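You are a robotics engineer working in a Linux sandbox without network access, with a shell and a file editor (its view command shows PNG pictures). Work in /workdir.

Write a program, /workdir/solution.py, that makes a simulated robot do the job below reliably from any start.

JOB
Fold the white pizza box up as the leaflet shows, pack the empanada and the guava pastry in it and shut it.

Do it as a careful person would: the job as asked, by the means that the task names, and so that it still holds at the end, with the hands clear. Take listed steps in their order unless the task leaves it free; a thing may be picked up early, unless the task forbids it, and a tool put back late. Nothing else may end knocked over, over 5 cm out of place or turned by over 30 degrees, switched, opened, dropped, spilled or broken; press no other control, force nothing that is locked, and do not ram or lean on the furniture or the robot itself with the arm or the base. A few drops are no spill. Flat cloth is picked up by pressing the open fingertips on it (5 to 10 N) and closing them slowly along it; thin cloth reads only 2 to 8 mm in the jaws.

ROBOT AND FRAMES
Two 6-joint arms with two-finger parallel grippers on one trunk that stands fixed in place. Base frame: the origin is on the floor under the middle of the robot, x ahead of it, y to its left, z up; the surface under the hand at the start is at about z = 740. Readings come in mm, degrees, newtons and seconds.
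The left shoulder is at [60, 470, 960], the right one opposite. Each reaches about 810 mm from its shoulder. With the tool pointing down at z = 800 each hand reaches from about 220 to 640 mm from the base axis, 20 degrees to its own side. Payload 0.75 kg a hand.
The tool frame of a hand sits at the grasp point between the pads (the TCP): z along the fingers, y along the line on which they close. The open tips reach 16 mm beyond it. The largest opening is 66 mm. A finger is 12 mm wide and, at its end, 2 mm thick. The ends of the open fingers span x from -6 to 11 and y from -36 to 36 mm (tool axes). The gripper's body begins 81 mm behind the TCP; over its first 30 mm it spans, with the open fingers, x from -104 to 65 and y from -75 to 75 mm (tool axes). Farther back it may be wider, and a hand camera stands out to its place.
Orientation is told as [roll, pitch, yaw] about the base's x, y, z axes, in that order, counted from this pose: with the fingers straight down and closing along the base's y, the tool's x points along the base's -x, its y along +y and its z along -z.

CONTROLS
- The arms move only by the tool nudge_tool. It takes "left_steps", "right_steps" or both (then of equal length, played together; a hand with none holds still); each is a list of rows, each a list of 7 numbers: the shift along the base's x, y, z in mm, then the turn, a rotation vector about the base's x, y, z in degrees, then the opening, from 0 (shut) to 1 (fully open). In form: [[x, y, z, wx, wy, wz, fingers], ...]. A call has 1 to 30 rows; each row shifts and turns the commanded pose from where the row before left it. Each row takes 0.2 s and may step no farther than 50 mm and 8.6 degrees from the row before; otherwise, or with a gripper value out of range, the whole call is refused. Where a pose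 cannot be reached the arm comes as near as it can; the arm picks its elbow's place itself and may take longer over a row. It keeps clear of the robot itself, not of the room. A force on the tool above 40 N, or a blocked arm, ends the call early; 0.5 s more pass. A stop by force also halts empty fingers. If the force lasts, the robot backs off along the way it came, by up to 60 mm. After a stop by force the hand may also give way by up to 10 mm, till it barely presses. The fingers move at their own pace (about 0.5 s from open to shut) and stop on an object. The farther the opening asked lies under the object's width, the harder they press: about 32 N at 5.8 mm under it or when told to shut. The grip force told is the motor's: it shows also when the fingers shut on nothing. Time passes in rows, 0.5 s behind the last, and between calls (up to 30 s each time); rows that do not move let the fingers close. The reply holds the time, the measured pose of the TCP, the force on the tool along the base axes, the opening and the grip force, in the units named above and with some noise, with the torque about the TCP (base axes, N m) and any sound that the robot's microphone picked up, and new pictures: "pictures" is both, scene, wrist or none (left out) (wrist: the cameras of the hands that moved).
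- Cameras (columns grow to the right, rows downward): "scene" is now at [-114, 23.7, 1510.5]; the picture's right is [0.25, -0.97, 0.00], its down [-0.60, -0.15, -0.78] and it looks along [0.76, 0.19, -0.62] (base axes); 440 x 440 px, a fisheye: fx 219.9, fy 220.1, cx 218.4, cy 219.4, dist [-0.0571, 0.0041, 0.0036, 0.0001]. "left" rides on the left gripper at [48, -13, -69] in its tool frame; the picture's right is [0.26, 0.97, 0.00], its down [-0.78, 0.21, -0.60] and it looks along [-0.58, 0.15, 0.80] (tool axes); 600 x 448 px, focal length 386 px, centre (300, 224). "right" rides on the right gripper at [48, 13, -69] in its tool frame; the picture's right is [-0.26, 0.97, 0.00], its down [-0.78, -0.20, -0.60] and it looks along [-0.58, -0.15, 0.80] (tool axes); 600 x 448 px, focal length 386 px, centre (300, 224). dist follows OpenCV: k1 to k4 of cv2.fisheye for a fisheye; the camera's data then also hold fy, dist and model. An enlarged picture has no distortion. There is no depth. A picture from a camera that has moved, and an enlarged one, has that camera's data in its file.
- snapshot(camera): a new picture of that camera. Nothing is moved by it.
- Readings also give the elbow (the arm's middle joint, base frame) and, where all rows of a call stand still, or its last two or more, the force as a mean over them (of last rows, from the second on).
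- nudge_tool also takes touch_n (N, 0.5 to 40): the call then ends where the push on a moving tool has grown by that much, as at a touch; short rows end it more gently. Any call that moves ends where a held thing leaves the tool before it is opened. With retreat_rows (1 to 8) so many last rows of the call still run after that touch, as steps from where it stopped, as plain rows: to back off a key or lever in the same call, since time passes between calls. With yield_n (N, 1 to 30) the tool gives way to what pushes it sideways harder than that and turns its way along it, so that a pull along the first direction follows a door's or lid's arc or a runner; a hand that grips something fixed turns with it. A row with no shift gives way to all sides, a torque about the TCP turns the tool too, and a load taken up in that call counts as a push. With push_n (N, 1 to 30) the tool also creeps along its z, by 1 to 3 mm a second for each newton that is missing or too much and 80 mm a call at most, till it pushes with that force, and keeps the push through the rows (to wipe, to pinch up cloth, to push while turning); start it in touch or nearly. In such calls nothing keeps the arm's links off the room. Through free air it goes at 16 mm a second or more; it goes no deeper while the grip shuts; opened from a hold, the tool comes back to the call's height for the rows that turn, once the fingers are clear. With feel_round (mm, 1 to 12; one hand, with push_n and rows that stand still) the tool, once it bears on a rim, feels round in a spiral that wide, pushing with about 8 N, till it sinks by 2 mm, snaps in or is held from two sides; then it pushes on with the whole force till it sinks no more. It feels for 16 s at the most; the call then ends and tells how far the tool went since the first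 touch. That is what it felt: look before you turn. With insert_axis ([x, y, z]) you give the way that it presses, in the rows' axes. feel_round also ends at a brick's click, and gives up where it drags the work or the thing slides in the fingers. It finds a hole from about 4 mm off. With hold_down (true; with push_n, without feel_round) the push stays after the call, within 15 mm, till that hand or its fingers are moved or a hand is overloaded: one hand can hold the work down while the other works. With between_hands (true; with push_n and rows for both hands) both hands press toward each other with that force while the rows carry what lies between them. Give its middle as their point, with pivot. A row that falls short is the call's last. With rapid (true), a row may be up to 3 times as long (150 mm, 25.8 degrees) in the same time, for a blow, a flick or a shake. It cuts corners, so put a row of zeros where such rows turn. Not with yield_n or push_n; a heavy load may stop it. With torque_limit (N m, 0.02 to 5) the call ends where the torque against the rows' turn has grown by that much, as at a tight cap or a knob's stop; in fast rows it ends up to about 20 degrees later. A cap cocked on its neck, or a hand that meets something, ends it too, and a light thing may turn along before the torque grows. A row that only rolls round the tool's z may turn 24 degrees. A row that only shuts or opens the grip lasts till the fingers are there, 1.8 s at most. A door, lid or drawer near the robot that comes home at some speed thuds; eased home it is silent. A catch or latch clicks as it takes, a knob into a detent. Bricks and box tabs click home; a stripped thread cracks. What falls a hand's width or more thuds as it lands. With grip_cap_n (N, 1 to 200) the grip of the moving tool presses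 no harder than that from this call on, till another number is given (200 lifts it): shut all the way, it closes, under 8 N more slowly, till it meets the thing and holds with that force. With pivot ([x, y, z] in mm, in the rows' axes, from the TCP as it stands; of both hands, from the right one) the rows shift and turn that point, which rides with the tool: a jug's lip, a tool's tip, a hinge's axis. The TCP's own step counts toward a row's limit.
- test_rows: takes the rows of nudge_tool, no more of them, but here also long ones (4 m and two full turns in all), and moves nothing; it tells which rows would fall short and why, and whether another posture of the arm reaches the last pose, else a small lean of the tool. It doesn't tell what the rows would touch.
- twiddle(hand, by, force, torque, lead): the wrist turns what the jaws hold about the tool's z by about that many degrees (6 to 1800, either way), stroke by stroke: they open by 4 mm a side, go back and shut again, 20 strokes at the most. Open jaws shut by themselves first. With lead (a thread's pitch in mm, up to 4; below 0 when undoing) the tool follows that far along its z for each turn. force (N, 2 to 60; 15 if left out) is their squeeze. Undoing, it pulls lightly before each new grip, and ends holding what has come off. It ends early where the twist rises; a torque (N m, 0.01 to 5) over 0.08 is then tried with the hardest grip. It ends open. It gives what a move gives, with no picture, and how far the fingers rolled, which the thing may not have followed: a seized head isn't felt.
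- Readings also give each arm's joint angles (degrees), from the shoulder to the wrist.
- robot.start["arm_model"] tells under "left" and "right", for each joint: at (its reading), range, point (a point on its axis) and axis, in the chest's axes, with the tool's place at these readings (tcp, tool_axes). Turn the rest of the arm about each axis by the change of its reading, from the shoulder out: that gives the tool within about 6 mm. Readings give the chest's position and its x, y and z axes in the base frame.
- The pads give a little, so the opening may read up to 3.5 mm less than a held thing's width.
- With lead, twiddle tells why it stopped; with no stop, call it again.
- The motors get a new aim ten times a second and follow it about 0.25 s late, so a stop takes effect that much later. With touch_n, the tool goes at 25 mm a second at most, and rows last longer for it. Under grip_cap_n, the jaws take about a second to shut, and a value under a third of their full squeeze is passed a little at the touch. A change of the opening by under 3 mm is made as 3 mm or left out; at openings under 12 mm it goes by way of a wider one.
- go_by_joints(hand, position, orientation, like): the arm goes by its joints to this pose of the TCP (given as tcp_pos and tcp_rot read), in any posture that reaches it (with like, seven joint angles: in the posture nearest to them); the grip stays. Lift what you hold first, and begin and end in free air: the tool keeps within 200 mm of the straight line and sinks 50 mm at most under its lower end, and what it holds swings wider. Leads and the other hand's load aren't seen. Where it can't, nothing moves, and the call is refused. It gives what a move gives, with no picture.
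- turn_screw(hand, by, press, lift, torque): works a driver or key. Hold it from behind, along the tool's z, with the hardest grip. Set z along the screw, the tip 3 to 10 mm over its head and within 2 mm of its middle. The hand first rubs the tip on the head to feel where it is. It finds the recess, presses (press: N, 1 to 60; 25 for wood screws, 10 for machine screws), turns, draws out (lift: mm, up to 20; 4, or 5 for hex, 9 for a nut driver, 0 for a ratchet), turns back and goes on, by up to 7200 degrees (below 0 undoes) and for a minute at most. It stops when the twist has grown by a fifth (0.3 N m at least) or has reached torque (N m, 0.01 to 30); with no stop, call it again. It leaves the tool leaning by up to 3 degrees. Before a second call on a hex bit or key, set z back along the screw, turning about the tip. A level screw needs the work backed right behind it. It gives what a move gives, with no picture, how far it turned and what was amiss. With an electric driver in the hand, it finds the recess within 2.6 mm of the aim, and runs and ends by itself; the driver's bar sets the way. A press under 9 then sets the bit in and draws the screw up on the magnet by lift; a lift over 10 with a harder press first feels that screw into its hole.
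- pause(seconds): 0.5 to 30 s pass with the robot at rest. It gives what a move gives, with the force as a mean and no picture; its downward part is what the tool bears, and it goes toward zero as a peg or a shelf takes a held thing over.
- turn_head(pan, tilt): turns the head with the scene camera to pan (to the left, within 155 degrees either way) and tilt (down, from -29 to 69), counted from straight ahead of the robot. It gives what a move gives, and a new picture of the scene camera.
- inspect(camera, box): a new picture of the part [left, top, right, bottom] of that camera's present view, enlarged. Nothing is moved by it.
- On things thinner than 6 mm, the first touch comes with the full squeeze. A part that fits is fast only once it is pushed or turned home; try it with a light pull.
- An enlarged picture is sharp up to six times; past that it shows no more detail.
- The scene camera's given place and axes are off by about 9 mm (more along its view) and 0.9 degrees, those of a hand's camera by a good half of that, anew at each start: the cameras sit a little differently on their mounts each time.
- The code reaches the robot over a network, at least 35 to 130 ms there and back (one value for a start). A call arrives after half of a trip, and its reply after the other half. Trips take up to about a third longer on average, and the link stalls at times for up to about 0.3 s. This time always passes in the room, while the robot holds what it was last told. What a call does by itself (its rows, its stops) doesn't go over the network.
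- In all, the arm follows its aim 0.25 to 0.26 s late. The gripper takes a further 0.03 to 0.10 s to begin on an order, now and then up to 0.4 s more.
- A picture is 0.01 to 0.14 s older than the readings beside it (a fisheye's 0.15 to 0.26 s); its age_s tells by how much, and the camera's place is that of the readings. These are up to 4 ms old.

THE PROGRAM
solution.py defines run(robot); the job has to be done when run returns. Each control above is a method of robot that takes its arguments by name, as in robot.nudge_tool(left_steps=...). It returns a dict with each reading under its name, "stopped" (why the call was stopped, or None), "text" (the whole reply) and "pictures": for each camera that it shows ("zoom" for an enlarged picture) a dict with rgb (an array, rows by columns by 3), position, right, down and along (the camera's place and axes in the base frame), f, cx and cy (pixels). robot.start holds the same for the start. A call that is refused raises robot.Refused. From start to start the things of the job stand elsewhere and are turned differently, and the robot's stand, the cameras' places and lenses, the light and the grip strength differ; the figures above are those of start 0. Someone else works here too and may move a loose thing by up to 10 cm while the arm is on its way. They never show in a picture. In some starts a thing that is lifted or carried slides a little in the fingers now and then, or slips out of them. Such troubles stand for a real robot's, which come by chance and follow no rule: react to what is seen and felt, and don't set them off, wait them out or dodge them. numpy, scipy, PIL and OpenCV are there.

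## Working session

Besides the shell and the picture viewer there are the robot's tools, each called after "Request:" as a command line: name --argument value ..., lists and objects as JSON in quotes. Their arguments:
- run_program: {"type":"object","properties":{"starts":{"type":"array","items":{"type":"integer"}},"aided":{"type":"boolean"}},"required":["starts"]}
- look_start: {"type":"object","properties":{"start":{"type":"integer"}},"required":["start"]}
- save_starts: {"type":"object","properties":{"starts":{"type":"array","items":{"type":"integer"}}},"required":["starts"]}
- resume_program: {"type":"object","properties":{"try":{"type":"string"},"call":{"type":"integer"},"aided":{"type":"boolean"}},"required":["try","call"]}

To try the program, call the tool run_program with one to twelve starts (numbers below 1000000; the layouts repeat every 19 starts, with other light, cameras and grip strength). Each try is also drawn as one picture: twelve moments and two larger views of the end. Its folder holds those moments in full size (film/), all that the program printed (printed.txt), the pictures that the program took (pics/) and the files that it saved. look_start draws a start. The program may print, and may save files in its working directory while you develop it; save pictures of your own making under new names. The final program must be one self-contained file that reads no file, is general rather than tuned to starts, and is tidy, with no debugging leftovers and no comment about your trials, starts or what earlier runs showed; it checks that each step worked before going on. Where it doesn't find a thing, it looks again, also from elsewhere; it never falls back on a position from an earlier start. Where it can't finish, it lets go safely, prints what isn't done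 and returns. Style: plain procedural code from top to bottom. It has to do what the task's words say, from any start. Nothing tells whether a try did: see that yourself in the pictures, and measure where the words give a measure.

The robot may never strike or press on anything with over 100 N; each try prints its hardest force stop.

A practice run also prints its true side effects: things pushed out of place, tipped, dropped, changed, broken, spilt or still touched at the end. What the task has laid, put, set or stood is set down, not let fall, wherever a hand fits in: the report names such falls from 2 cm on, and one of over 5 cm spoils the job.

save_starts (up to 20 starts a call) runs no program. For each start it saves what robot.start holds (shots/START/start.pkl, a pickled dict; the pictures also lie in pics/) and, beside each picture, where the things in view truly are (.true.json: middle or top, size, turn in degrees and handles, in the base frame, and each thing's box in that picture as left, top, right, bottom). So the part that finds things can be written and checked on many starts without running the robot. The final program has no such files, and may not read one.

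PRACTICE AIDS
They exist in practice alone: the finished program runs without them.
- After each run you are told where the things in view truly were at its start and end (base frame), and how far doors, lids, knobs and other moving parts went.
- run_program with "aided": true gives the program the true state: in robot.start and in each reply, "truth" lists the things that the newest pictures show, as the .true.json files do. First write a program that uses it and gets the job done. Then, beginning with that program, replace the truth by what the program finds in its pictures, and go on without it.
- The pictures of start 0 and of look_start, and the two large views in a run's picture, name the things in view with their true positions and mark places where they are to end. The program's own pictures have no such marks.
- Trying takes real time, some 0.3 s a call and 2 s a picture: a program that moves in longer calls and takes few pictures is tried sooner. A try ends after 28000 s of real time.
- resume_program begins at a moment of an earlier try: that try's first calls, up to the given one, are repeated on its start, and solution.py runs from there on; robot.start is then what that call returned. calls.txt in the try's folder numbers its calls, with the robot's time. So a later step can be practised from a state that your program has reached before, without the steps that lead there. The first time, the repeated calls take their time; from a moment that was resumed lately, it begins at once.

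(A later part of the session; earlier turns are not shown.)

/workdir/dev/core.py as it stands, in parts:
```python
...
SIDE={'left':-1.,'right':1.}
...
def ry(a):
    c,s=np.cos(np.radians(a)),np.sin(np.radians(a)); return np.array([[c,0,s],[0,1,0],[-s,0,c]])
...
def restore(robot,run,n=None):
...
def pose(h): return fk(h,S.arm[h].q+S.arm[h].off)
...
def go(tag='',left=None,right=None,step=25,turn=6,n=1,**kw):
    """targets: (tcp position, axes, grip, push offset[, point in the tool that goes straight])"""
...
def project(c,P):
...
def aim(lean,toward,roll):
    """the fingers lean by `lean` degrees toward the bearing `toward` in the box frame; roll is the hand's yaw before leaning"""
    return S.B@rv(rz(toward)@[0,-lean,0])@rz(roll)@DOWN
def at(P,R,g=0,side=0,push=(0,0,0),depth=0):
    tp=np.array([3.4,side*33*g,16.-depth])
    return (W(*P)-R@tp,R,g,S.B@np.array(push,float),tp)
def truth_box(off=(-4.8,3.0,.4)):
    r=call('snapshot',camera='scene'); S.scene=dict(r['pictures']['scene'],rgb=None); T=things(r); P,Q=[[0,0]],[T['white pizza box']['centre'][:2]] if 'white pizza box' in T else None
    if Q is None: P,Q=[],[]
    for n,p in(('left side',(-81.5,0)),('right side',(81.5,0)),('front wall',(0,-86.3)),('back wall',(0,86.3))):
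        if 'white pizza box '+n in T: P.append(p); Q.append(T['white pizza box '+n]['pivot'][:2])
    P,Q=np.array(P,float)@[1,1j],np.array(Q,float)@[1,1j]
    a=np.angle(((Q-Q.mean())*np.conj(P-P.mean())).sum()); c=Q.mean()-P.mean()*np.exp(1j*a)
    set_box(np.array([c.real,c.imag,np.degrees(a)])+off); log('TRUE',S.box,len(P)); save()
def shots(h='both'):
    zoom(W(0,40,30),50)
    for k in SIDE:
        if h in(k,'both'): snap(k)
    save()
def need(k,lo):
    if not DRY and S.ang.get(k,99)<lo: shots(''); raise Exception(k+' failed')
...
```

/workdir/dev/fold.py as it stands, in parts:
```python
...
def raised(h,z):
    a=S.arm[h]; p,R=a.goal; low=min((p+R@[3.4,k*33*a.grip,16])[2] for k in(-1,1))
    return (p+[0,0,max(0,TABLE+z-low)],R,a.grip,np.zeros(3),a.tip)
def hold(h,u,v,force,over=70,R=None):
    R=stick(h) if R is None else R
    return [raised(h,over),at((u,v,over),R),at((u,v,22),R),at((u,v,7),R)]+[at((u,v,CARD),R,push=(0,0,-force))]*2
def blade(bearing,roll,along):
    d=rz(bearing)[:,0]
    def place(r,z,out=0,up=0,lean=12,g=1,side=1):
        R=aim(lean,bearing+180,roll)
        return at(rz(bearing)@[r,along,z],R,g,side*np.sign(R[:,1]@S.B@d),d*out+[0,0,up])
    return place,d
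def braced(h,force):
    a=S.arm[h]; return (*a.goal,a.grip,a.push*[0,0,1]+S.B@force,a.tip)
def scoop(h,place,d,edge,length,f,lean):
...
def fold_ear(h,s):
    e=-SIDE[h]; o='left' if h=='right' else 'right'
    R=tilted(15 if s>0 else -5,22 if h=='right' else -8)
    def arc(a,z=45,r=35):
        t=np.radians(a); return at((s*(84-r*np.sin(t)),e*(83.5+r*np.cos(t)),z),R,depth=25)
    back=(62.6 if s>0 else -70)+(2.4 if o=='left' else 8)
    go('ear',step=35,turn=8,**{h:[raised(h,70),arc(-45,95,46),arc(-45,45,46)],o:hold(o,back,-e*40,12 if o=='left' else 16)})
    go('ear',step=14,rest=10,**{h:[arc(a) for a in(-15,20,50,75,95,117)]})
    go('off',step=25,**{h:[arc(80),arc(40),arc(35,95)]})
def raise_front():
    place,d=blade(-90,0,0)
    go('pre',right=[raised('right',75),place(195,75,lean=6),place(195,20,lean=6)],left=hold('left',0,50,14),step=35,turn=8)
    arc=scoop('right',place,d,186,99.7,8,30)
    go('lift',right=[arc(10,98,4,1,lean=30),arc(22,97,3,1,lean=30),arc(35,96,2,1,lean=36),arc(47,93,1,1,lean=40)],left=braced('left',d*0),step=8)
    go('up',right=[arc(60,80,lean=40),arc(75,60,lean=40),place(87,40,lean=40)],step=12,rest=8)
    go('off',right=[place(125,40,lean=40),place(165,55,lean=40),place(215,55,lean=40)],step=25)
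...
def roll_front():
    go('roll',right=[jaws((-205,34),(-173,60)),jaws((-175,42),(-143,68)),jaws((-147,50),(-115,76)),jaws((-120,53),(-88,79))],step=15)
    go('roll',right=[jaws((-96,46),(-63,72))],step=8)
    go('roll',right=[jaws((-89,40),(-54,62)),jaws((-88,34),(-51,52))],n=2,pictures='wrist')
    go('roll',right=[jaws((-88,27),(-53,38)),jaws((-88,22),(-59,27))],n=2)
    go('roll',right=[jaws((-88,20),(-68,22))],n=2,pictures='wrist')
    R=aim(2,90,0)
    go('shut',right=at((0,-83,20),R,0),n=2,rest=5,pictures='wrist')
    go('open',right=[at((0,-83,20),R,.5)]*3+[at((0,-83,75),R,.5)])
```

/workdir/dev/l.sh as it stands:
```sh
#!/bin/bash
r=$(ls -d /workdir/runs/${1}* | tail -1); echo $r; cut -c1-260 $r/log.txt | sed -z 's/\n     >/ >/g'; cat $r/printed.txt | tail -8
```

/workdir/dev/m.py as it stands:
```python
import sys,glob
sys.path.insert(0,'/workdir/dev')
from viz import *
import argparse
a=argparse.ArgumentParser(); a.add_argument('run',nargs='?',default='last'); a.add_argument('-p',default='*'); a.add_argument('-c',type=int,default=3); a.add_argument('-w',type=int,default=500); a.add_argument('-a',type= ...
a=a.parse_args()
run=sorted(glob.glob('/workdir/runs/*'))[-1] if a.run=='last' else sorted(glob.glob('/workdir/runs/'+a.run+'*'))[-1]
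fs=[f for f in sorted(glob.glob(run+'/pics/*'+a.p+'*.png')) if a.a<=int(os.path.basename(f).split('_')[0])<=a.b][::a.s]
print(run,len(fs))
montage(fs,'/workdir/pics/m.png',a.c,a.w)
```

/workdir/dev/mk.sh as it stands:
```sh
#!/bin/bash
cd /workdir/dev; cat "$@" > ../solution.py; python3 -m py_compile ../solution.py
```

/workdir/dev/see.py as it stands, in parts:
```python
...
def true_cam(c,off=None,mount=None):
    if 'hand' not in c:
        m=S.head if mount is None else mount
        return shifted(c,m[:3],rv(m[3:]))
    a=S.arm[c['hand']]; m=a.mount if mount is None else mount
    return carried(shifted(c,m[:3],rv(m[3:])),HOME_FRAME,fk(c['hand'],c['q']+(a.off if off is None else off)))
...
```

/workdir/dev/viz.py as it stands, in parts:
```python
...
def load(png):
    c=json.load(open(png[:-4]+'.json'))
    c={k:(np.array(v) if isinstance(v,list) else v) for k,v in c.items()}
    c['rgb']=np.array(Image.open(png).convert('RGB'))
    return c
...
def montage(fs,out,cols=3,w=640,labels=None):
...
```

Request:
run_program --starts '[0,4,5,14]' --aided true

```text
start 0: the program ran to its end; ended at 15 s after 7 calls; force stops 0; side effects: none; picture: runs/037_start0/film.png
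truly, at the start (base frame, mm): white pizza box middle [483.0, 73.0, 741.0], turned -9.0 degrees; empanada middle [377.0, -240.0, 755.0], turned -78.0 degrees; white pizza box inside top [484.0, 75.0, 743.0], turned -9.0 degrees; guava pastry middle [477.0, -230.0, 755.0], turned -88.0 degrees; white pizza box left side middle [379.0, 90.0, 741.0], turned to 0.0 degrees (shut 90.0, open 0.0); white pizza box left back ear middle [397.0, 199.0, 741.0], turned to 0.0 degrees (shut 90.0, open 0.0); small baking sheet middle [427.0, -235.0, 744.0], turned -84.0 degrees; white pizza box left front ear middle [361.0, -21.0, 741.0], turned to -0.0 degrees (shut 90.0, open 0.0); white pizza box back wall middle [501.0, 183.0, 741.0], turned to -0.0 degrees (shut 90.0, open 0.0); white pizza box front wall middle [466.0, -36.0, 741.0], turned to -0.0 degrees (shut 90.0, open 0.0); white pizza box left lid wing middle [425.0, 305.0, 741.0], turned to 0.0 degrees (shut 90.0, open 0.0); white pizza box inner wall middle [457.0, -90.0, 741.0], turned to 0.0 degrees (shut 90.0, open 0.0); white pizza box wall top middle [461.0, -63.0, 741.0], turned to -0.0 degrees (shut 90.0, open 0.0); white pizza box lid middle [518.0, 287.0, 741.0], turned to 0.0 degrees (shut 90.0, open 0.0); white pizza box right side middle [588.0, 56.0, 741.0], turned to 0.0 degrees (shut 90.0, open 0.0); white pizza box right back ear middle [605.0, 165.0, 741.0], turned to 0.0 degrees (shut 90.0, open 0.0)
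truly, at the end (base frame, mm): white pizza box middle [483.0, 73.0, 741.0], turned -9.0 degrees; empanada middle [377.0, -240.0, 755.0], turned -78.0 degrees; white pizza box inside top [484.0, 75.0, 743.0], turned -9.0 degrees; guava pastry middle [477.0, -230.0, 755.0], turned -88.0 degrees; white pizza box inner wall middle [457.0, -90.0, 741.0], turned to 0.0 degrees (shut 90.0, open 0.0); white pizza box wall top middle [461.0, -63.0, 741.0], turned to -0.0 degrees (shut 90.0, open 0.0); white pizza box front wall middle [466.0, -36.0, 741.0], turned to -0.0 degrees (shut 90.0, open 0.0); white pizza box lid flap middle [535.0, 386.0, 741.0], turned to 0.0 degrees (shut 90.0, open 0.0); white pizza box lid middle [518.0, 287.0, 741.0], turned to 0.0 degrees (shut 90.0, open 0.0); white pizza box left lid wing middle [425.0, 305.0, 741.0], turned to 0.0 degrees (shut 90.0, open 0.0); white pizza box left front ear middle [361.0, -21.0, 741.0], turned to -0.0 degrees (shut 90.0, open 0.0); white pizza box right front ear middle [569.0, -55.0, 741.0], turned to -0.0 degrees (shut 90.0, open 0.0); small baking sheet middle [427.0, -235.0, 744.0], turned -84.0 degrees; white pizza box right lid wing middle [613.0, 274.0, 741.0], turned to 0.0 degrees (shut 90.0, open 0.0); white pizza box back wall middle [501.0, 183.0, 741.0], turned to -0.0 degrees (shut 90.0, open 0.0); white pizza box left back ear middle [397.0, 199.0, 741.0], turned to 0.0 degrees (shut 90.0, open 0.0)
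truly, parts that move: white pizza box left side turns from 90 (shut) to 0 (open) degrees: 0 at the start, 0 to 0 on the way, 0 at the end; white pizza box left back ear turns from 90 (shut) to 0 (open) degrees: 0 at the start, 0 to 0 on the way, 0 at the end; white pizza box left front ear turns from 90 (shut) to 0 (open) degrees: -0 at the start, -0 to -0 on the way, -0 at the end; white pizza box back wall turns from 90 (shut) to 0 (open) degrees: -0 at the start, -0 to -0 on the way, -0 at the end; white pizza box front wall turns from 90 (shut) to 0 (open) degrees: -0 at the start, -0 to -0 on the way, -0 at the end; white pizza box left lid wing turns from 90 (shut) to 0 (open) degrees: 0 at the start, 0 to 0 on the way, 0 at the end; white pizza box inner wall turns from 90 (shut) to 0 (open) degrees: 0 at the start, 0 to 0 on the way, 0 at the end; white pizza box wall top turns from 90 (shut) to 0 (open) degrees: -0 at the start, -0 to -0 on the way, -0 at the end

start 4: the program ran to its end; ended at 14 s after 7 calls; force stops 0; side effects: none; picture: runs/037_start4/film.png
truly, at the start (base frame, mm): white pizza box middle [292.0, 44.0, 741.0], turned 35.0 degrees; empanada middle [334.0, -317.0, 755.0], turned -65.0 degrees; white pizza box inside top [291.0, 45.0, 743.0], turned 35.0 degrees; guava pastry middle [428.0, -285.0, 755.0], turned -75.0 degrees; white pizza box front wall middle [356.0, -47.0, 741.0], turned to -0.0 degrees (shut 90.0, open 0.0); white pizza box wall top middle [371.0, -69.0, 741.0], turned to -0.0 degrees (shut 90.0, open 0.0); white pizza box right front ear middle [443.0, 13.0, 741.0], turned to -0.0 degrees (shut 90.0, open 0.0); white pizza box inner wall middle [387.0, -91.0, 741.0], turned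 to -0.0 degrees (shut 90.0, open 0.0); white pizza box right side middle [379.0, 105.0, 741.0], turned to -0.0 degrees (shut 90.0, open 0.0); white pizza box left front ear middle [270.0, -109.0, 741.0], turned to -0.0 degrees (shut 90.0, open 0.0); white pizza box left side middle [206.0, -17.0, 741.0], turned to 0.0 degrees (shut 90.0, open 0.0); white pizza box back wall middle [228.0, 135.0, 741.0], turned to -0.0 degrees (shut 90.0, open 0.0); pizza box leaflet middle [629.0, 5.0, 873.0], turned -92.0 degrees; white pizza box right back ear middle [315.0, 195.0, 741.0], turned to 0.0 degrees (shut 90.0, open 0.0); small baking sheet middle [381.0, -301.0, 744.0], turned -71.0 degrees; white pizza box lid middle [168.0, 221.0, 741.0], turned to -0.0 degrees (shut 90.0, open 0.0)
truly, at the end (base frame, mm): white pizza box middle [292.0, 44.0, 741.0], turned 35.0 degrees; empanada middle [334.0, -317.0, 755.0], turned -65.0 degrees; white pizza box inside top [291.0, 45.0, 743.0], turned 35.0 degrees; guava pastry middle [428.0, -285.0, 755.0], turned -75.0 degrees; white pizza box left front ear middle [270.0, -109.0, 741.0], turned to -0.0 degrees (shut 90.0, open 0.0); white pizza box right lid wing middle [244.0, 278.0, 741.0], turned to 0.0 degrees (shut 90.0, open 0.0); white pizza box lid middle [168.0, 221.0, 741.0], turned to -0.0 degrees (shut 90.0, open 0.0); white pizza box lid flap middle [110.0, 304.0, 741.0], turned to 0.0 degrees (shut 90.0, open 0.0); white pizza box wall top middle [371.0, -69.0, 741.0], turned to -0.0 degrees (shut 90.0, open 0.0); white pizza box front wall middle [356.0, -47.0, 741.0], turned to -0.0 degrees (shut 90.0, open 0.0); white pizza box inner wall middle [387.0, -91.0, 741.0], turned to -0.0 degrees (shut 90.0,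 open 0.0); white pizza box left side middle [206.0, -17.0, 741.0], turned to 0.0 degrees (shut 90.0, open 0.0); white pizza box right back ear middle [315.0, 195.0, 741.0], turned to 0.0 degrees (shut 90.0, open 0.0); white pizza box back wall middle [228.0, 135.0, 741.0], turned to -0.0 degrees (shut 90.0, open 0.0); small baking sheet middle [381.0, -301.0, 744.0], turned -71.0 degrees; white pizza box right front ear middle [443.0, 13.0, 741.0], turned to -0.0 degrees (shut 90.0, open 0.0)
truly, parts that move: white pizza box front wall turns from 90 (shut) to 0 (open) degrees: -0 at the start, -0 to -0 on the way, -0 at the end; white pizza box wall top turns from 90 (shut) to 0 (open) degrees: -0 at the start, -0 to -0 on the way, -0 at the end; white pizza box right front ear turns from 90 (shut) to 0 (open) degrees: -0 at the start, -0 to -0 on the way, -0 at the end; white pizza box inner wall turns from 90 (shut) to 0 (open) degrees: -0 at the start, -0 to -0 on the way, -0 at the end; white pizza box right side turns from 90 (shut) to 0 (open) degrees: -0 at the start, -0 to -0 on the way, -0 at the end; white pizza box left front ear turns from 90 (shut) to 0 (open) degrees: -0 at the start, -0 to -0 on the way, -0 at the end; white pizza box left side turns from 90 (shut) to 0 (open) degrees: 0 at the start, 0 to 0 on the way, 0 at the end; white pizza box back wall turns from 90 (shut) to 0 (open) degrees: -0 at the start, -0 to -0 on the way, -0 at the end

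start 5: the program ran to its end; ended at 15 s after 7 calls; force stops 0; side effects: none; picture: runs/037_start5/film.png
truly, at the start (base frame, mm): white pizza box middle [305.0, 177.0, 741.0], turned 43.0 degrees; empanada middle [463.0, -180.0, 755.0], turned 101.0 degrees; white pizza box inside top [304.0, 178.0, 743.0], turned 43.0 degrees; guava pastry middle [364.0, -189.0, 755.0], turned 91.0 degrees; small baking sheet middle [413.0, -185.0, 744.0], turned 95.0 degrees; white pizza box left front ear middle [305.0, 23.0, 741.0], turned to -0.0 degrees (shut 90.0, open 0.0); white pizza box inner wall middle [418.0, 56.0, 741.0], turned to -0.0 degrees (shut 90.0, open 0.0); white pizza box wall top middle [400.0, 76.0, 741.0], turned to -0.0 degrees (shut 90.0, open 0.0); white pizza box front wall middle [381.0, 96.0, 741.0], turned to -0.0 degrees (shut 90.0, open 0.0); white pizza box left side middle [228.0, 105.0, 741.0], turned to 0.0 degrees (shut 90.0, open 0.0); white pizza box right front ear middle [459.0, 167.0, 741.0], turned to -0.0 degrees (shut 90.0, open 0.0); white pizza box right side middle [382.0, 249.0, 741.0], turned to -0.0 degrees (shut 90.0, open 0.0); white pizza box back wall middle [229.0, 258.0, 741.0], turned to -0.0 degrees (shut 90.0, open 0.0); white pizza box right back ear middle [307.0, 329.0, 741.0], turned to 0.0 degrees (shut 90.0, open 0.0); pizza box leaflet middle [686.0, 86.0, 873.0], turned -83.0 degrees; white pizza box lid middle [157.0, 335.0, 741.0], turned to -0.0 degrees (shut 90.0, open 0.0)
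truly, at the end (base frame, mm): white pizza box middle [305.0, 177.0, 741.0], turned 43.0 degrees; empanada middle [463.0, -180.0, 755.0], turned 101.0 degrees; white pizza box inside top [304.0, 178.0, 743.0], turned 43.0 degrees; guava pastry middle [364.0, -189.0, 755.0], turned 91.0 degrees; white pizza box left front ear middle [305.0, 23.0, 741.0], turned to -0.0 degrees (shut 90.0, open 0.0); white pizza box right lid wing middle [225.0, 402.0, 741.0], turned to 0.0 degrees (shut 90.0, open 0.0); white pizza box lid middle [157.0, 335.0, 741.0], turned to -0.0 degrees (shut 90.0, open 0.0); white pizza box left side middle [228.0, 105.0, 741.0], turned to 0.0 degrees (shut 90.0, open 0.0); white pizza box front wall middle [381.0, 96.0, 741.0], turned to -0.0 degrees (shut 90.0, open 0.0); white pizza box wall top middle [400.0, 76.0, 741.0], turned to -0.0 degrees (shut 90.0, open 0.0); white pizza box inner wall middle [418.0, 56.0, 741.0], turned to -0.0 degrees (shut 90.0, open 0.0); white pizza box back wall middle [229.0, 258.0, 741.0], turned to -0.0 degrees (shut 90.0, open 0.0); white pizza box right back ear middle [307.0, 329.0, 741.0], turned to 0.0 degrees (shut 90.0, open 0.0); white pizza box right front ear middle [459.0, 167.0, 741.0], turned to -0.0 degrees (shut 90.0, open 0.0); small baking sheet middle [413.0, -185.0, 744.0], turned 95.0 degrees; white pizza box right side middle [382.0, 249.0, 741.0], turned to -0.0 degrees (shut 90.0, open 0.0)
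truly, parts that move: white pizza box left front ear turns from 90 (shut) to 0 (open) degrees: -0 at the start, -0 to -0 on the way, -0 at the end; white pizza box inner wall turns from 90 (shut) to 0 (open) degrees: -0 at the start, -0 to -0 on the way, -0 at the end; white pizza box wall top turns from 90 (shut) to 0 (open) degrees: -0 at the start, -0 to -0 on the way, -0 at the end; white pizza box front wall turns from 90 (shut) to 0 (open) degrees: -0 at the start, -0 to -0 on the way, -0 at the end; white pizza box left side turns from 90 (shut) to 0 (open) degrees: 0 at the start, 0 to 0 on the way, 0 at the end; white pizza box right front ear turns from 90 (shut) to 0 (open) degrees: -0 at the start, -0 to -0 on the way, -0 at the end; white pizza box right side turns from 90 (shut) to 0 (open) degrees: -0 at the start, -0 to -0 on the way, -0 at the end; white pizza box back wall turns from 90 (shut) to 0 (open) degrees: -0 at the start, -0 to -0 on the way, -0 at the end

start 14: the program ran to its end; ended at 14 s after 7 calls; force stops 0; side effects: none; picture: runs/037_start14/film.png
truly, at the start (base frame, mm): white pizza box middle [499.0, 170.0, 741.0], turned -13.0 degrees; empanada middle [415.0, -122.0, 755.0], turned -108.0 degrees; white pizza box inside top [500.0, 172.0, 743.0], turned -13.0 degrees; guava pastry middle [506.0, -162.0, 755.0], turned -118.0 degrees; white pizza box left side middle [397.0, 194.0, 741.0], turned to 0.0 degrees (shut 90.0, open 0.0); white pizza box left back ear middle [422.0, 301.0, 741.0], turned to 0.0 degrees (shut 90.0, open 0.0); white pizza box left front ear middle [371.0, 85.0, 741.0], turned to -0.0 degrees (shut 90.0, open 0.0); white pizza box back wall middle [525.0, 278.0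, 741.0], turned to -0.0 degrees (shut 90.0, open 0.0); white pizza box front wall middle [474.0, 62.0, 741.0], turned to -0.0 degrees (shut 90.0, open 0.0); white pizza box wall top middle [468.0, 35.0, 741.0], turned to -0.0 degrees (shut 90.0, open 0.0); white pizza box left lid wing middle [457.0, 405.0, 741.0], turned to 0.0 degrees (shut 90.0, open 0.0); white pizza box inner wall middle [461.0, 9.0, 741.0], turned to 0.0 degrees (shut 90.0, open 0.0); white pizza box right side middle [602.0, 146.0, 741.0], turned to 0.0 degrees (shut 90.0, open 0.0); small baking sheet middle [460.0, -142.0, 744.0], turned -114.0 degrees; white pizza box lid middle [549.0, 380.0, 741.0], turned to 0.0 degrees (shut 90.0, open 0.0); white pizza box right back ear middle [627.0, 253.0, 741.0], turned to 0.0 degrees (shut 90.0, open 0.0)
truly, at the end (base frame, mm): white pizza box middle [499.0, 170.0, 741.0], turned -13.0 degrees; empanada middle [415.0, -122.0, 755.0], turned -108.0 degrees; white pizza box inside top [500.0, 172.0, 743.0], turned -13.0 degrees; guava pastry middle [506.0, -162.0, 755.0], turned -118.0 degrees; white pizza box inner wall middle [461.0, 9.0, 741.0], turned to 0.0 degrees (shut 90.0, open 0.0); white pizza box wall top middle [468.0, 35.0, 741.0], turned to -0.0 degrees (shut 90.0, open 0.0); white pizza box lid middle [549.0, 380.0, 741.0], turned to 0.0 degrees (shut 90.0, open 0.0); white pizza box left lid wing middle [457.0, 405.0, 741.0], turned to 0.0 degrees (shut 90.0, open 0.0); white pizza box lid flap middle [572.0, 479.0, 741.0], turned to 0.0 degrees (shut 90.0, open 0.0); white pizza box front wall middle [474.0, 62.0, 741.0], turned to -0.0 degrees (shut 90.0, open 0.0); small baking sheet middle [460.0, -142.0, 744.0], turned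 -114.0 degrees; white pizza box left front ear middle [371.0, 85.0, 741.0], turned to -0.0 degrees (shut 90.0, open 0.0); white pizza box right front ear middle [576.0, 36.0, 741.0], turned to -0.0 degrees (shut 90.0, open 0.0); white pizza box right lid wing middle [643.0, 362.0, 741.0], turned to 0.0 degrees (shut 90.0, open 0.0); white pizza box back wall middle [525.0, 278.0, 741.0], turned to -0.0 degrees (shut 90.0, open 0.0); white pizza box left back ear middle [422.0, 301.0, 741.0], turned to 0.0 degrees (shut 90.0, open 0.0)
truly, parts that move: white pizza box left side turns from 90 (shut) to 0 (open) degrees: 0 at the start, 0 to 0 on the way, 0 at the end; white pizza box left back ear turns from 90 (shut) to 0 (open) degrees: 0 at the start, 0 to 0 on the way, 0 at the end; white pizza box left front ear turns from 90 (shut) to 0 (open) degrees: -0 at the start, -0 to -0 on the way, -0 at the end; white pizza box back wall turns from 90 (shut) to 0 (open) degrees: -0 at the start, -0 to -0 on the way, -0 at the end; white pizza box front wall turns from 90 (shut) to 0 (open) degrees: -0 at the start, -0 to -0 on the way, -0 at the end; white pizza box wall top turns from 90 (shut) to 0 (open) degrees: -0 at the start, -0 to -0 on the way, -0 at the end; white pizza box left lid wing turns from 90 (shut) to 0 (open) degrees: 0 at the start, 0 to 0 on the way, 0 at the end; white pizza box inner wall turns from 90 (shut) to 0 (open) degrees: 0 at the start, 0 to 0 on the way, 0 at the end
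```

```bash
cd /workdir/runs; for d in 037* 038* 039* 040*; do echo $d; cat $d/log.txt; done
```

```text
037_start0
1 jump l at -78.6,339.0,255.1 err 1.4,-1.0,-4.9 F 9,-3,4 w66 r343 
2 jump r at -79.2,-519.1,254.7 err 0.8,0.9,-5.3 F 8,2,3 w66 r343 
     > box (483, 73, 741, -9.0, 0) 
blank [488.  72.  -9.] 255.78768920898438 1.0
left mount [ 4.1  1.5 -5.3  0.1  0.4 -0.1] 1.0
left 1.00 372
right mount [ 2.9  1.2 -4.2  0.1  0.1  0.3] 1.0
right 1.00 418
left [ 3.3  1.1 -1.1 -7.2  1.2  4.5] [ 4.4  1.4 -5.1  0.   0.2 -0.1]
right [ 1.9  1.2 -1.6 -4.5  1.6  3. ] [ 2.8  1.1 -4.3  0.   0.2  0.2]
rms 0.5311830914249138 [481.   73.   -9.7] [-8.4  3.7 -0.8 -0.4 -0.2  0.2]
left 0.98 245
right 1.00 282
left [ 3.4  0.4  0.1 -7.2  0.4  4.6] [ 4.4  2.1 -5.2  0.5  0.2 -0. ]
right [ 1.9  1.1 -1.5 -4.7  1.9  2.8] [ 3.5  0.6 -4.  -0.4 -0.3  0.2]
rms 0.7186343226305602 [477.5  72.3  -9.5] [-11.1   2.7   0.1  -0.5  -0.1   0.3]
left mount [ 4.2  1.4 -5.2  0.   0.4 -0. ] 1.0
left 1.00 380
right mount [ 2.9  1.2 -4.2  0.1  0.1  0.3] 1.0
right 1.00 353
left [ 3.2  0.1  0.6 -6.8 -0.1  4.3] [ 3.4  2.2 -5.7  0.6  0.8 -0. ]
right [ 2.   0.9 -1.1 -4.7  1.6  2.9] [ 3.2  0.7 -4.1 -0.3 -0.2  0.2]
rms 0.7496446005723728 [477.   72.8  -9.5] [-11.5   2.9   0.2  -0.4  -0.1   0.3]
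EST [477.   72.8  -9.5] TRUE [483.0, 73.0, 741.0] -9.0 t 14.5 real 1798300779.027032 1798300815.1993928
037_start14
1 jump l at -79.0,339.3,255.5 err 1.0,-0.7,-4.5 F 8,-2,3 w66 r343 
2 jump r at -79.3,-519.2,255.0 err 0.7,0.8,-5.0 F 8,3,2 w66 r342 
     > box (499, 170, 741, -13.0, 0) 
blank [476. 162. -12.] 184.76571655273438 1.0
left mount [-3.9 -5.7 -9.2  0.2 -0.  -0.1] 0.9861111111111112
left 0.61 163
right mount [ 5.   2.9 -1.8 -0.1  0.  -0.2] 1.0
right 1.00 429
left [ 0. -0.  0. -0. -0. -0.] [-0.  0. -0.  0. -0.  0.]
right [-1.5 -0.9  1.3  4.4 -2.4 -1.6] [ 5.3  3.  -1.6 -0.1 -0.1 -0.2]
rms 0.42950086279998295 [505.3 166.9 -13.2] [ 1.   0.2  5.5 -0.2 -1.1  0. ]
left 0.43 113
right 1.00 261
left [ 0. -0.  0. -0. -0. -0.] [-0. -0. -0.  0. -0.  0.]
right [-1.3 -1.1  1.6  4.2 -2.6 -0.9] [ 5.5  2.8 -1.5 -0.2 -0.3 -0.2]
rms 0.4313113162856266 [505.3 166.7 -13.7] [ 0.5  1.7  4.6 -0.1 -1.1 -0.3]
left mount [-3.9 -5.7 -9.2  0.2 -0.  -0.1] 1.0
left 0.14 57
right mount [ 5.   2.8 -1.8 -0.1  0.  -0.3] 1.0
right 1.00 351
left [ 0.  0. -0. -0.  0.  0.] [ 0. -0.  0. -0. -0. -0.]
right [-1.4 -0.8  1.1  4.1 -2.1 -1.1] [ 5.6  2.7 -1.5 -0.2 -0.4 -0.2]
rms 0.44034730549612777 [505.6 167.1 -13.4] [ 1.1  1.   5.  -0.1 -1.2 -0.1]
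EST [505.6 167.1 -13.4] TRUE [499.0, 170.0, 741.0] -13.0 t 14.0 real 1798300779.663753 1798300815.765786
037_start4
1 jump l at -79.3,339.3,255.8 err 0.7,-0.7,-4.2 F 7,-1,2 w66 r342 
2 jump r at -79.6,-520.4,254.8 err 0.4,-0.4,-5.2 F 8,1,1 w66 r343 
     > box (292, 44, 741, 35.0, 0) 
blank [293.  48.  36.] 133.9365234375 0.9080118694362018
left mount [ 4.1  0.6  1.3 -0.1  0.1 -0.2] 0.9722222222222222
left 0.91 244
right mount [-1.1 -0.5 -3.9 -0.2 -0.3  0. ] 1.0
right 0.98 278
left [ 0.1  0.1 -0.3  0.4 -1.7 -3.4] [ 4.4  0.7  1.4 -0.1 -0.  -0.2]
right [ 0.2 -0.1  0.4  0.7 -2.6  1.3] [-1.5 -0.4 -4.1 -0.2 -0.1  0. ]
rms 0.4878529359345657 [296.5  44.2  34.8] [-0.3 -1.7  4.2 -0.2 -0.1  0.1]
left 0.86 242
right 0.98 238
left [ 0.   0.4 -0.5  0.6 -1.6 -3.4] [ 4.5  0.7  1.5 -0.1 -0.1 -0.2]
right [ 0.2 -0.3  0.4  0.5 -2.1  1.3] [-1.  -0.7 -3.9 -0.3 -0.4  0. ]
rms 0.47916117036810685 [296.5  42.5  34.8] [-0.3 -2.3  4.2 -0.3 -0.1  0.1]
left mount [ 4.1  0.6  1.2 -0.1  0.2 -0.3] 1.0
left 0.80 212
right mount [-1.2 -0.6 -3.9 -0.3 -0.2  0. ] 1.0
right 0.99 271
left [ 0.4  0.3 -0.3  0.1 -1.9 -2.8] [ 4.6  0.8  1.5  0.  -0.2 -0.2]
right [ 0.1  0.1 -0.2  0.5 -1.7  1.2] [-0.9 -0.9 -3.8 -0.4 -0.5  0. ]
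rms 0.4858256253748484 [297.3  43.6  34.9] [ 0.2 -1.9  4.  -0.3 -0.1  0.2]
EST [297.3  43.6  34.9] TRUE [292.0, 44.0, 741.0] 35.0 t 14.1 real 1798300778.058445 1798300812.9498594
037_start5
1 jump l at -79.2,338.8,255.3 err 0.8,-1.2,-4.7 F 9,-2,2 w66 r343 
2 jump r at -77.8,-518.6,255.2 err 2.2,1.4,-4.8 F 8,2,2 w66 r342 
     > box (305, 177, 741, 43.0, 0) 
blank [296. 165.  42.] 152.25169372558594 0.8141361256544503
left mount [-5.6 -2.2  2.7  0.2 -0.5 -0.4] 0.8333333333333334
left 1.00 238
right mount [ 2.   3.   4.4 -0.3 -0.  -0. ] 1.0
right 0.99 291
left [-1.2  0.8 -0.6  2.9  2.7 -0.5] [-6.4 -2.1  2.3  0.2  0.1 -0.3]
right [-1.5 -1.2  1.5  5.  -1.5  1.5] [ 2.2  3.1  4.5 -0.2 -0.1 -0. ]
rms 0.5739120994515357 [303.4 176.2  44.3] [ 8.8  5.  -6.6 -0.  -0.4  1. ]
left 1.00 231
right 1.00 217
left [-1.9  0.3 -0.1  3.   3.2 -1.4] [-5.6 -2.4  2.7 -0.  -0.5 -0.3]
right [-0.8 -1.1  1.1  5.1 -1.   2.4] [ 2.4  3.3  4.7 -0.  -0.2 -0. ]
rms 0.6072305058151647 [299.3 177.5  44.1] [ 6.5  5.1 -6.   0.1 -0.3  1. ]
   text: ["left hand out of reach, approached as far as the arm can: row 9 (row 9: the arm would meet the robot's body; short by 9.0 mm and 7.0 degrees)"]
left mount [-7.8  1.6  9.2 -0.2 -0.1  0.7] 0.7222222222222222
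left 1.00 210
right mount [ 2.   3.   4.4 -0.3 -0.  -0.1] 1.0
right 0.99 284
left [-2.4  0.5 -1.2  2.5  4.1 -1.4] [-6.7  1.8  9.6  0.  -0.9  0.5]
right [-1.6 -1.   0.9  5.2 -0.8  2. ] [ 2.6  3.5  4.9  0.1 -0.4 -0. ]
rms 0.6685212767920073 [306.1 175.1  43.9] [10.2  5.  -6.9  0.  -0.4  0.7]
EST [306.1 175.1  43.9] TRUE [305.0, 177.0, 741.0] 43.0 t 14.8 real 1798300777.5319173 1798300815.159712
038*
039*
040*cat: '038*/log.txt': No such file or directory
cat: '039*/log.txt': No such file or directory
cat: '040*/log.txt': No such file or directory
```

```bash
cd /workdir/dev; python3 - <<'E'
s=open('fold.py').read()
s=s.replace("o:hold(o,back,-e*40,12 if o=='left' else 16)","o:hold(o,back,40 if o=='left' else -5,12 if o=='left' else 16)")
i=s.index('def raise_front')
s=s[:i]+'''def ray(a): return np.array([-np.cos(np.radians(a)),np.sin(np.radians(a))])
def on_inner(wall,top,inner,along,out=0):
    a=wall+top+inner
    return [-86.3,1.45]+48.2*ray(wall)+6.5*ray(wall+top)+along*ray(a)+out*ray(a-90)
def raise_front():
    place,d=blade(-90,0,0)
    go('pre',right=[raised('right',75),place(195,75,lean=6),place(195,20,lean=6)],left=hold('left',0,30,14),step=35,turn=8)
    arc=scoop('right',place,d,186,99.7,8,30)
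    go('lift',right=[arc(10,98,4,1,lean=30),arc(22,97,3,1,lean=30),arc(35,96,2,1,lean=36),arc(47,93,1,1,lean=40)],left=braced('left',d*0),step=8)
    def pinch(wall,inner,g=0,along=13,side=0,out=0):
        return at((0,*on_inner(wall,0,inner,along,out)),aim(90-wall-inner,90,0)@ry(-15),g,side)
    go('pinch',right=[pinch(48,0,.5,25,-1,3),pinch(48,0,.3,13,-1,4),pinch(48,0)],rest=3,step=12)
    go('twist',right=[pinch(45,20),pinch(35,50),pinch(25,75),pinch(15,92)],rest=6,pictures='wrist')
    go('let',right=[pinch(30,50),pinch(30,50,.3),pinch(30,50,.3,60)],step=20)
def jaws(outer,inner):
    dv,dz=np.subtract(inner,outer); R=aim(np.degrees(np.arctan2(dz,dv)),90,0)
    return at((0,*outer),R,np.hypot(dv,dz)/66,-1)
def roll_front():
    def poke(*a,out=2.5):
        p=on_inner(*a,out); return jaws(p-[30,30],p)
    def clasp(wall,top,inner,along,r): return jaws([-86.3,1.45]+r*ray(wall)+1.5*ray(wall-90),on_inner(wall,top,inner,along,1.5))
    go('round',right=[poke(30,0,50,62,out=22),poke(30,0,50,34,out=15)],step=25,turn=8)
    go('roll',right=[poke(30,0,50,34),poke(50,0,52,34),poke(65,3,58,34),poke(75,5,65,34)],step=12)
    go('roll',right=[clasp(80,10,80,33,30)],step=8,pictures='wrist')
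    go('roll',right=[clasp(83,22,88,33,30),clasp(85,35,90,33,30)],n=2,step=8)
    go('roll',right=[clasp(87,50,90,33,28),clasp(88,65,90,33,23)],n=2,pictures='wrist')
    go('roll',right=[clasp(89,78,90,33,19)],n=2)
    R=aim(2,90,0)
    go('shut',right=at((0,-83,17),R,0),n=2,rest=5,pictures='wrist')
    go('open',right=[at((0,-83,17),R,.5)]*3+[at((0,-83,75),R,.5)])
'''
open('fold.py','w').write(s)
E
cat > e6.py <<'E'
def main(robot):
    restore(robot,'036',46)
    truth_box()
    for h,s,k in(('left',-1,'LBE'),('left',1,'RBE')):
        fold_ear(h,s); need(k,40)
    truth_box()
    raise_front(); shots('')
    roll_front()
    truth_box(); shots('')
E
./mk.sh core.py see.py cal.py fold.py e6.py; python3 dry.py 600 v; sed -n 44,48p ../runs/036_start9/calls.txt
```

```text
  0.0 ear     n10  gap  72  | l r340 pl9 st259 lo100 q[ 49  16 134  19  29  32] | r r524 pl23 st246 lo63 q[68 51 72  0 30 68]
  2.6 ear     n10  gap  27  | l r367 pl10 st221 lo100 q[ 46  25 117  15  37  34]
  7.2 off     n5   gap  49  | l r354 pl46 st221 lo100 q[ 42  12 124  14  43  32]
  8.8 ear     n13  gap  70  | l r422 pl74 st96 lo80 q[ 31  32 104  -2  27  33] | r r587 pl29 st123 lo63 q[56 67 41  8 47 52]
 12.0 ear     n10  gap  27  | l r408 pl132 st108 lo80 q[ 42  29 110 -10  25  51]
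 16.6 off     n5   gap  48  | l r381 pl132 st151 lo80 q[ 36  19 113  -5  30  40]
 18.2 pre     n14  gap  56  | l r392 pl97 st164 lo75 q[ 44  31 112  22  26  26] | r r588 pl104 st130 lo87 q[54 42 82  5 52 50]
 21.6 land    n3   gap 104  | r r494 pl104 st174 lo82 q[54 44 82  5 49 50]
 22.8 push    n3   gap  95  | l r388 pl97 st181 lo75 q[ 44  31 112  22  26  26] | r r501 pl104 st174 lo82 q[54 45 80  5 50 51]
 24.0 lift    n12  gap  80  | r r528 pl104 st175 lo83 q[56 45 70  1 63 55]
 27.0 out     n8   gap  93  | r r514 pl104 st172 lo75 q[ 47  36 101  48  28   6]
 29.2 push    n3   gap 137  | r r436 pl104 st172 lo75 q[48 37 99 46 28  9]
 30.4 lift    n12  gap 100  | l r388 pl97 st181 lo75 q[ 44  31 112  22  26  26] | r r442 pl104 st173 lo81 q[48 31 99 57 31  3]
 33.4 pinch   n6   gap 117  | r r421 pl82 st199 lo82 q[ 52  31 111 115  12 -54]!
 35.8 twist   n12  gap  60  | r r560 pl78 st216 lo78 q[ 65  56  56 -21  78  69]!
 40.0 let     n9   gap  71  | r r543 pl80 st220 lo84 q[ 59  31  89 -11  44  67]
 42.4 round   n7   gap 132  | r r449 pl103 st173 lo76 q[ 41  33 110  85  32 -33]!
 44.4 roll    n10  gap  85  | r r450 pl105 st174 lo78 q[ 49  38  95  72  29 -12]
 47.0 roll    n3   gap  81  | r r456 pl104 st174 lo76 q[ 50  41  94  77  29 -16]
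 48.2 roll    n6   gap  52  | r r539 pl104 st176 lo85 q[57 49 66 10 53 51]
 50.0 roll    n4   gap  29  | r r588 pl104 st182 lo102 q[60 63 39 -1 79 60]
 51.4 roll    n2   gap  29  | r r594! pl103 st180 lo96 q[61 66 34 -2 83 60]
 52.4 shut    n2   gap  35  | r r583 pl103 st180 lo95 q[59 58 50  1 70 58]
 54.4 open    n6   gap  35  | r r576 pl103 st180 lo95 q[59 54 47  1 77 59]
time 56.199999999999996
44 95.1 s nudge_tool
45 99.7 s nudge_tool
46 101.3 s nudge_tool
47 104.0 s nudge_tool
48 108.6 s nudge_tool
```

```bash
cd /workdir/dev; python3 - <<'E'
s=open('fold.py').read()
s=s.replace("aim(90-wall-inner,90,0)@ry(-15)","aim(90-wall-inner,90,0)")
s=s.replace("pinch(25,75),pinch(15,92)","pinch(25,72),pinch(12,90)")
s=s.replace("clasp(87,50,90,33,28),clasp(88,65,90,33,23)","clasp(87,50,90,31,25),clasp(88,65,90,29,22)").replace("clasp(89,78,90,33,19)","clasp(89,78,90,29,20)").replace("(0,-83,17)","(0,-83,20)")
open('fold.py','w').write(s)
E
./mk.sh core.py see.py cal.py fold.py e6.py; python3 dry.py 600 v | tail -13
```

```text
 30.4 lift    n12  gap 100  | l r388 pl97 st181 lo75 q[ 44  31 112  22  26  26] | r r442 pl104 st173 lo81 q[48 31 99 57 31  3]
 33.4 pinch   n5   gap 119  | r r431 pl106 st177 lo89 q[ 46  35 103  72  29 -15]
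 35.6 twist   n10  gap  71  | r r571 pl104 st180 lo97 q[59 58 51 -6 82 60]
 39.4 let     n8   gap  82  | r r554 pl104 st183 lo104 q[54 36 79  7 57 50]
 41.6 round   n7   gap 133  | r r476 pl105 st173 lo76 q[ 41  33 110  85  32 -33]
 43.6 roll    n10  gap  85  | r r450 pl105 st174 lo78 q[ 49  38  95  72  29 -12]
 46.2 roll    n3   gap  81  | r r456 pl104 st174 lo76 q[ 50  41  94  77  29 -16]
 47.4 roll    n6   gap  52  | r r539 pl104 st176 lo85 q[57 49 66 10 53 51]
 49.2 roll    n4   gap  51  | r r548 pl104 st180 lo102 q[58 52 62  7 57 54]
 50.6 roll    n2   gap  49  | r r559 pl104 st180 lo100 q[58 55 56  4 63 56]
 51.6 shut    n2   gap  42  | r r572 pl103 st180 lo98 q[59 58 50  1 70 58]
 53.6 open    n6   gap  35  | r r576 pl103 st180 lo98 q[59 54 47  1 77 59]
time 55.4
```

Request:
resume_program --try "036_start9" --call 46 --aided true

```text
start 9: the program ran to its end; ended at 158 s after 29 calls; force stops 0; side effects: takeout is still touched; picture: runs/038_start9/film.png
truly, at the start (base frame, mm): white pizza box middle [366.0, 150.0, 741.0], turned -13.0 degrees; empanada middle [306.0, -184.0, 755.0], turned -84.0 degrees; white pizza box inside top [367.0, 152.0, 743.0], turned -13.0 degrees; guava pastry middle [406.0, -183.0, 755.0], turned -94.0 degrees; small baking sheet middle [356.0, -184.0, 744.0], turned -90.0 degrees; white pizza box inner wall middle [330.0, -11.0, 741.0], turned to 0.0 degrees (shut 90.0, open 0.0); white pizza box wall top middle [336.0, 16.0, 741.0], turned to -0.0 degrees (shut 90.0, open 0.0); white pizza box front wall middle [342.0, 42.0, 741.0], turned to -0.0 degrees (shut 90.0, open 0.0); white pizza box right front ear middle [444.0, 17.0, 741.0], turned to -0.0 degrees (shut 90.0, open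 0.0); white pizza box left side middle [263.0, 174.0, 741.0], turned to 0.0 degrees (shut 90.0, open 0.0); white pizza box left front ear middle [239.0, 64.0, 741.0], turned to -0.0 degrees (shut 90.0, open 0.0); white pizza box back wall middle [391.0, 258.0, 741.0], turned to -0.0 degrees (shut 90.0, open 0.0); white pizza box right side middle [469.0, 127.0, 741.0], turned to 0.0 degrees (shut 90.0, open 0.0); white pizza box left back ear middle [288.0, 281.0, 741.0], turned to 0.0 degrees (shut 90.0, open 0.0); white pizza box right back ear middle [494.0, 235.0, 741.0], turned to 0.0 degrees (shut 90.0, open 0.0); white pizza box lid middle [414.0, 361.0, 741.0], turned to 0.0 degrees (shut 90.0, open 0.0)
truly, at the end (base frame, mm): white pizza box middle [354.0, 103.0, 741.0], turned -2.0 degrees; empanada middle [306.0, -184.0, 755.0], turned -84.0 degrees; white pizza box inside top [355.0, 105.0, 743.0], turned -2.0 degrees; guava pastry middle [406.0, -183.0, 755.0], turned -94.0 degrees; white pizza box back wall middle [358.0, 214.0, 741.0], turned to 0.2 degrees (shut 90.0, open 0.0); white pizza box right front ear middle [413.0, 11.0, 773.0], turned to 74.8 degrees (shut 90.0, open 0.0); white pizza box left back ear middle [294.0, 196.0, 772.0], turned to 74.3 degrees (shut 90.0, open 0.0); white pizza box right back ear middle [425.0, 199.0, 771.0], turned to 56.2 degrees (shut 90.0, open 0.0); white pizza box left front ear middle [289.0, 13.0, 773.0], turned to 70.3 degrees (shut 90.0, open 0.0); white pizza box right side middle [443.0, 100.0, 765.0], turned to 73.1 degrees (shut 90.0, open 0.0); white pizza box front wall middle [351.0, -7.0, 742.0], turned to 0.1 degrees (shut 90.0, open 0.0); white pizza box left side middle [266.0, 107.0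, 765.0], turned to 72.7 degrees (shut 90.0, open 0.0); white pizza box wall top middle [350.0, -35.0, 742.0], turned to 2.2 degrees (shut 90.0, open 0.0); white pizza box inner wall middle [349.0, -62.0, 743.0], turned to 0.7 degrees (shut 90.0, open 0.0); white pizza box lid middle [362.0, 320.0, 742.0], turned to -0.2 degrees (shut 90.0, open 0.0); white pizza box right lid wing middle [458.0, 319.0, 742.0], turned to 0.2 degrees (shut 90.0, open 0.0)
truly, parts that move: white pizza box inner wall turns from 90 (shut) to 0 (open) degrees: 0 at the start, -1.3 to 0.8 on the way, 0.7 at the end; white pizza box wall top turns from 90 (shut) to 0 (open) degrees: -0 at the start, -0 to 2.2 on the way, 2.2 at the end; white pizza box front wall turns from 90 (shut) to 0 (open) degrees: -0 at the start, -0 to 0.7 on the way, 0.1 at the end; white pizza box right front ear turns from 90 (shut) to 0 (open) degrees: -0 at the start, -0 to 74.8 on the way, 74.8 at the end; white pizza box left side turns from 90 (shut) to 0 (open) degrees: 0 at the start, 0 to 147.9 on the way, 72.7 at the end; white pizza box left front ear turns from 90 (shut) to 0 (open) degrees: -0 at the start, -31.8 to 130.1 on the way, 70.3 at the end; white pizza box back wall turns from 90 (shut) to 0 (open) degrees: -0 at the start, -0.1 to 0.2 on the way, 0.2 at the end; white pizza box right side turns from 90 (shut) to 0 (open) degrees: 0 at the start, 0 to 75.7 on the way, 73.1 at the end
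```

```bash
cd /workdir; dev/l.sh; python3 dev/m.py -c 3 -w 520
```

```text
/workdir/runs/038_start9
TRUE [346.4 113.2   0.4] 5
48 ear l at -115.6,116.2,47.6 err 1.0,0.1,2.6 F 3,-1,2 w0 r286 
48 ear r at -62.3,-6.8,2.1 err -0.3,-1.8,-0.8 F -1,-2,27 w0 r523  > box (350, 114, 741, 0.0, 0) LS=74 RS=69 LBE=-9.7 LFE=71
49 ear l at -50.8,69.7,44.7 err 2.0,2.1,-0.3 F -3,8,2 w0 r365  > box (352, 112, 741, -1.0, 0) LS=75 RS=69 LBE=136 LFE=71
50 off l at -62.4,112.9,95.9 err 1.5,0.8,0.9 F 0,0,-7 w0 r332  > box (352, 112, 741, -1.0, 0) LS=73 RS=69 LBE=74 LFE=71
51 ear l at 116.3,116.8,47.7 err -0.2,0.8,2.7 F -3,0,2 w0 r414 
51 ear r at 69.1,-5.7,1.1 err -1.5,-0.7,-1.8 F -7,-9,24 w0 r586  > box (351, 109, 741, -1.0, 0) LS=73 RS=71 LBE=74 LFE=70
52 ear l at 59.7,81.6,46.5 err 6.9,14.0,1.5 F -12,27,12 w0 r391  > box (357, 106, 741, -2.0, 0) LS=73 RS=76 LBE=74 RBE=104 LFE=70
53 off l at 65.0,112.3,96.1 err 1.1,0.1,1.1 F -2,0,-6 w0 r379  > box (357, 106, 741, -2.0, 0) LS=73 RS=73 LBE=74 RBE=56 LFE=70
TRUE [352.2 109.   -1.3] 5
55 pre l at -1.8,32.2,3.3 err -1.8,2.2,0.4 F 1,1,26 w0 r393 
55 pre r at 0.7,-194.6,21.4 err 0.7,0.4,1.4 F 4,5,0 w66 r491  > box (354, 104, 741, -2.0, 0) LS=73 RS=73 RBE=56 LFE=70
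56 land r at -0.9,-196.5,-1.5 err -0.9,-1.5,-2.0 F 1,1,11 w66 r490  > box (354, 104, 741, -2.0, 0) LS=73 RS=73 RBE=56 LFE=70
57 push l at -1.8,32.3,3.3 err -1.8,2.3,0.4 F -5,9,24 w0 r394 
57 push r at -4.3,-187.9,-1.8 err -4.3,-1.9,-2.3 F -9,-19,4 w66 r497  > box (354, 104, 741, -2.0, 0) LS=73 RS=73 RBE=56 LFE=70
58 lift r at -4.1,-165.4,52.3 err -4.1,7.2,5.0 F -1,-2,-5 w66 r524  > box (354, 104, 741, -2.0, 0) LS=73 RS=73 RBE=56 LFE=70
59 out r at 0.8,-190.3,-0.9 err 0.8,-1.2,-1.4 F -2,-1,6 w66 r424  > box (354, 104, 741, -2.0, 0) LS=73 RS=73 RBE=56 LFE=70
60 push r at 0.9,-186.6,-0.7 err 0.9,-7.5,-1.2 F -10,-26,13 w66 r431  > box (354, 104, 741, -2.0, 0) LS=73 RS=73 RBE=56 LFE=70
61 lift l at -1.6,32.2,3.3 err -1.6,2.2,0.4 F 0,1,25 w0 r393 
61 lift r at 0.6,-149.1,72.5 err 0.6,2.2,4.0 F -1,1,-5 w66 r429  > box (354, 104, 741, -2.0, 0) LS=73 RS=73 RBE=56 LFE=70 WT=2.2
62 pinch r at 0.4,-133.8,49.8 err 0.4,-2.2,-2.0 F -2,-2,3 w0 r418  > box (354, 104, 741, -2.0, 0) LS=73 RS=73 RBE=56 LFE=70 WT=2.2
63 twist r at -0.6,-138.0,23.6 err -0.6,-0.9,-2.0 F -0,-3,2 w0 r568  > box (354, 104, 741, -2.0, 0) LS=73 RS=73 RBE=56 WT=2.2
64 let r at 0.0,-145.7,86.9 err 0.0,-1.6,-1.0 F 2,5,-6 w20 r498  > box (354, 104, 741, -2.0, 0) LS=73 RS=73 RBE=56 WT=2.2 > box (354, 104, 741, -2.0, 0) LS=73 RS=73 LBE=74 RBE=56 LFE=70 RFE=75 WT=2.2
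66 round r at 0.1,-183.7,29.9 err 0.1,0.7,0.2 F -6,-6,5 w42 r388  > box (354, 104, 741, -2.0, 0) LS=73 RS=73 LBE=74 RBE=56 LFE=70 RFE=75 WT=2.2
67 roll r at -0.6,-103.1,45.2 err -0.6,0.3,-0.8 F -6,-7,3 w42 r445  > box (354, 104, 741, -2.0, 0) LS=73 RS=73 LBE=74 RBE=56 LFE=70 RFE=75 WT=2.2
68 roll r at 0.1,-92.5,30.8 err 0.1,0.5,0.1 F -5,-7,4 w45 r452  > box (354, 104, 741, -2.0, 0) LS=73 RS=73 LBE=74 RBE=56 LFE=70 RFE=75 WT=2.2
69 roll r at -0.4,-91.2,29.9 err -0.4,-0.8,-1.3 F -7,-11,1 w34 r535  > box (354, 103, 741, -2.0, 0) LS=73 RS=73 LBE=74 RBE=56 LFE=70 RFE=75 WT=2.2
70 roll r at 0.1,-90.0,21.5 err 0.1,-1.4,-1.9 F -8,-12,1 w21 r546  > box (354, 103, 741, -2.0, 0) LS=73 RS=73 LBE=74 RBE=56 LFE=70 RFE=75 WT=2.2
71 roll r at -0.4,-89.4,20.0 err -0.4,-1.2,-1.5 F -8,-14,2 w15 r557  > box (354, 103, 741, -2.0, 0) LS=73 RS=73 LBE=74 RBE=56 LFE=70 RFE=75 WT=2.2
72 shut r at 1.8,-84.9,20.7 err 1.8,-1.9,0.7 F -9,-19,5 w0 r571  > box (354, 103, 741, -2.0, 0) LS=73 RS=73 LBE=74 RBE=56 LFE=70 RFE=75 WT=2.2
73 open r at 0.9,-84.2,73.8 err 0.9,-1.2,-1.2 F 1,-1,-6 w33 r574  > box (354, 103, 741, -2.0, 0) LS=73 RS=73 LBE=74 RBE=56 LFE=70 RFE=75 WT=2.2
TRUE [349.4 106.4  -1.5] 5 > box (354, 103, 741, -2.0, 0) LS=73 RS=73 LBE=74 RBE=56 LFE=70 RFE=75 WT=2.2
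/workdir/runs/038_start9 9
```

```bash
cd /workdir/dev; cat > a13.py <<'E'
import sys; sys.path.insert(0,'/workdir/dev')
from viz import *
exec(open('core.py').read()); exec(open('see.py').read())
class Rb: start={}
ims=[]
for run,n,pic in(('036',53,'077_zoom'),('036',72,'099_zoom')):
    restore(Rb,run,n); c=load(glob.glob(f'/workdir/runs/{run}_*/pics/{pic}.png')[0]); cam=true_cam(c)
    im=cv2.resize(c['rgb'],None,fx=1.5,fy=1.5); im=(255*(im/255.)**.55).astype(np.uint8)
    for h in SIDE:
        p,R=pose(h)
        for y,col in((52,(255,0,0)),(64,(0,255,0)),(75,(0,0,255))):
            for z in(-100,):
                P=np.array([(x,k*y,z) for x,k in((-25,-1),(25,-1),(25,1),(-25,1))])@R.T+p
                cv2.polylines(im,[np.int32(project(cam,P)*1.5)],True,col,1)
        cv2.circle(im,tuple(np.int32(project(cam,p+R@[3,0,16])*1.5)),3,(255,255,0))
    ims.append(im)
montage(ims,'/workdir/pics/m.png',2,900)
E
python3 a13.py
```

```text
(no output)
```

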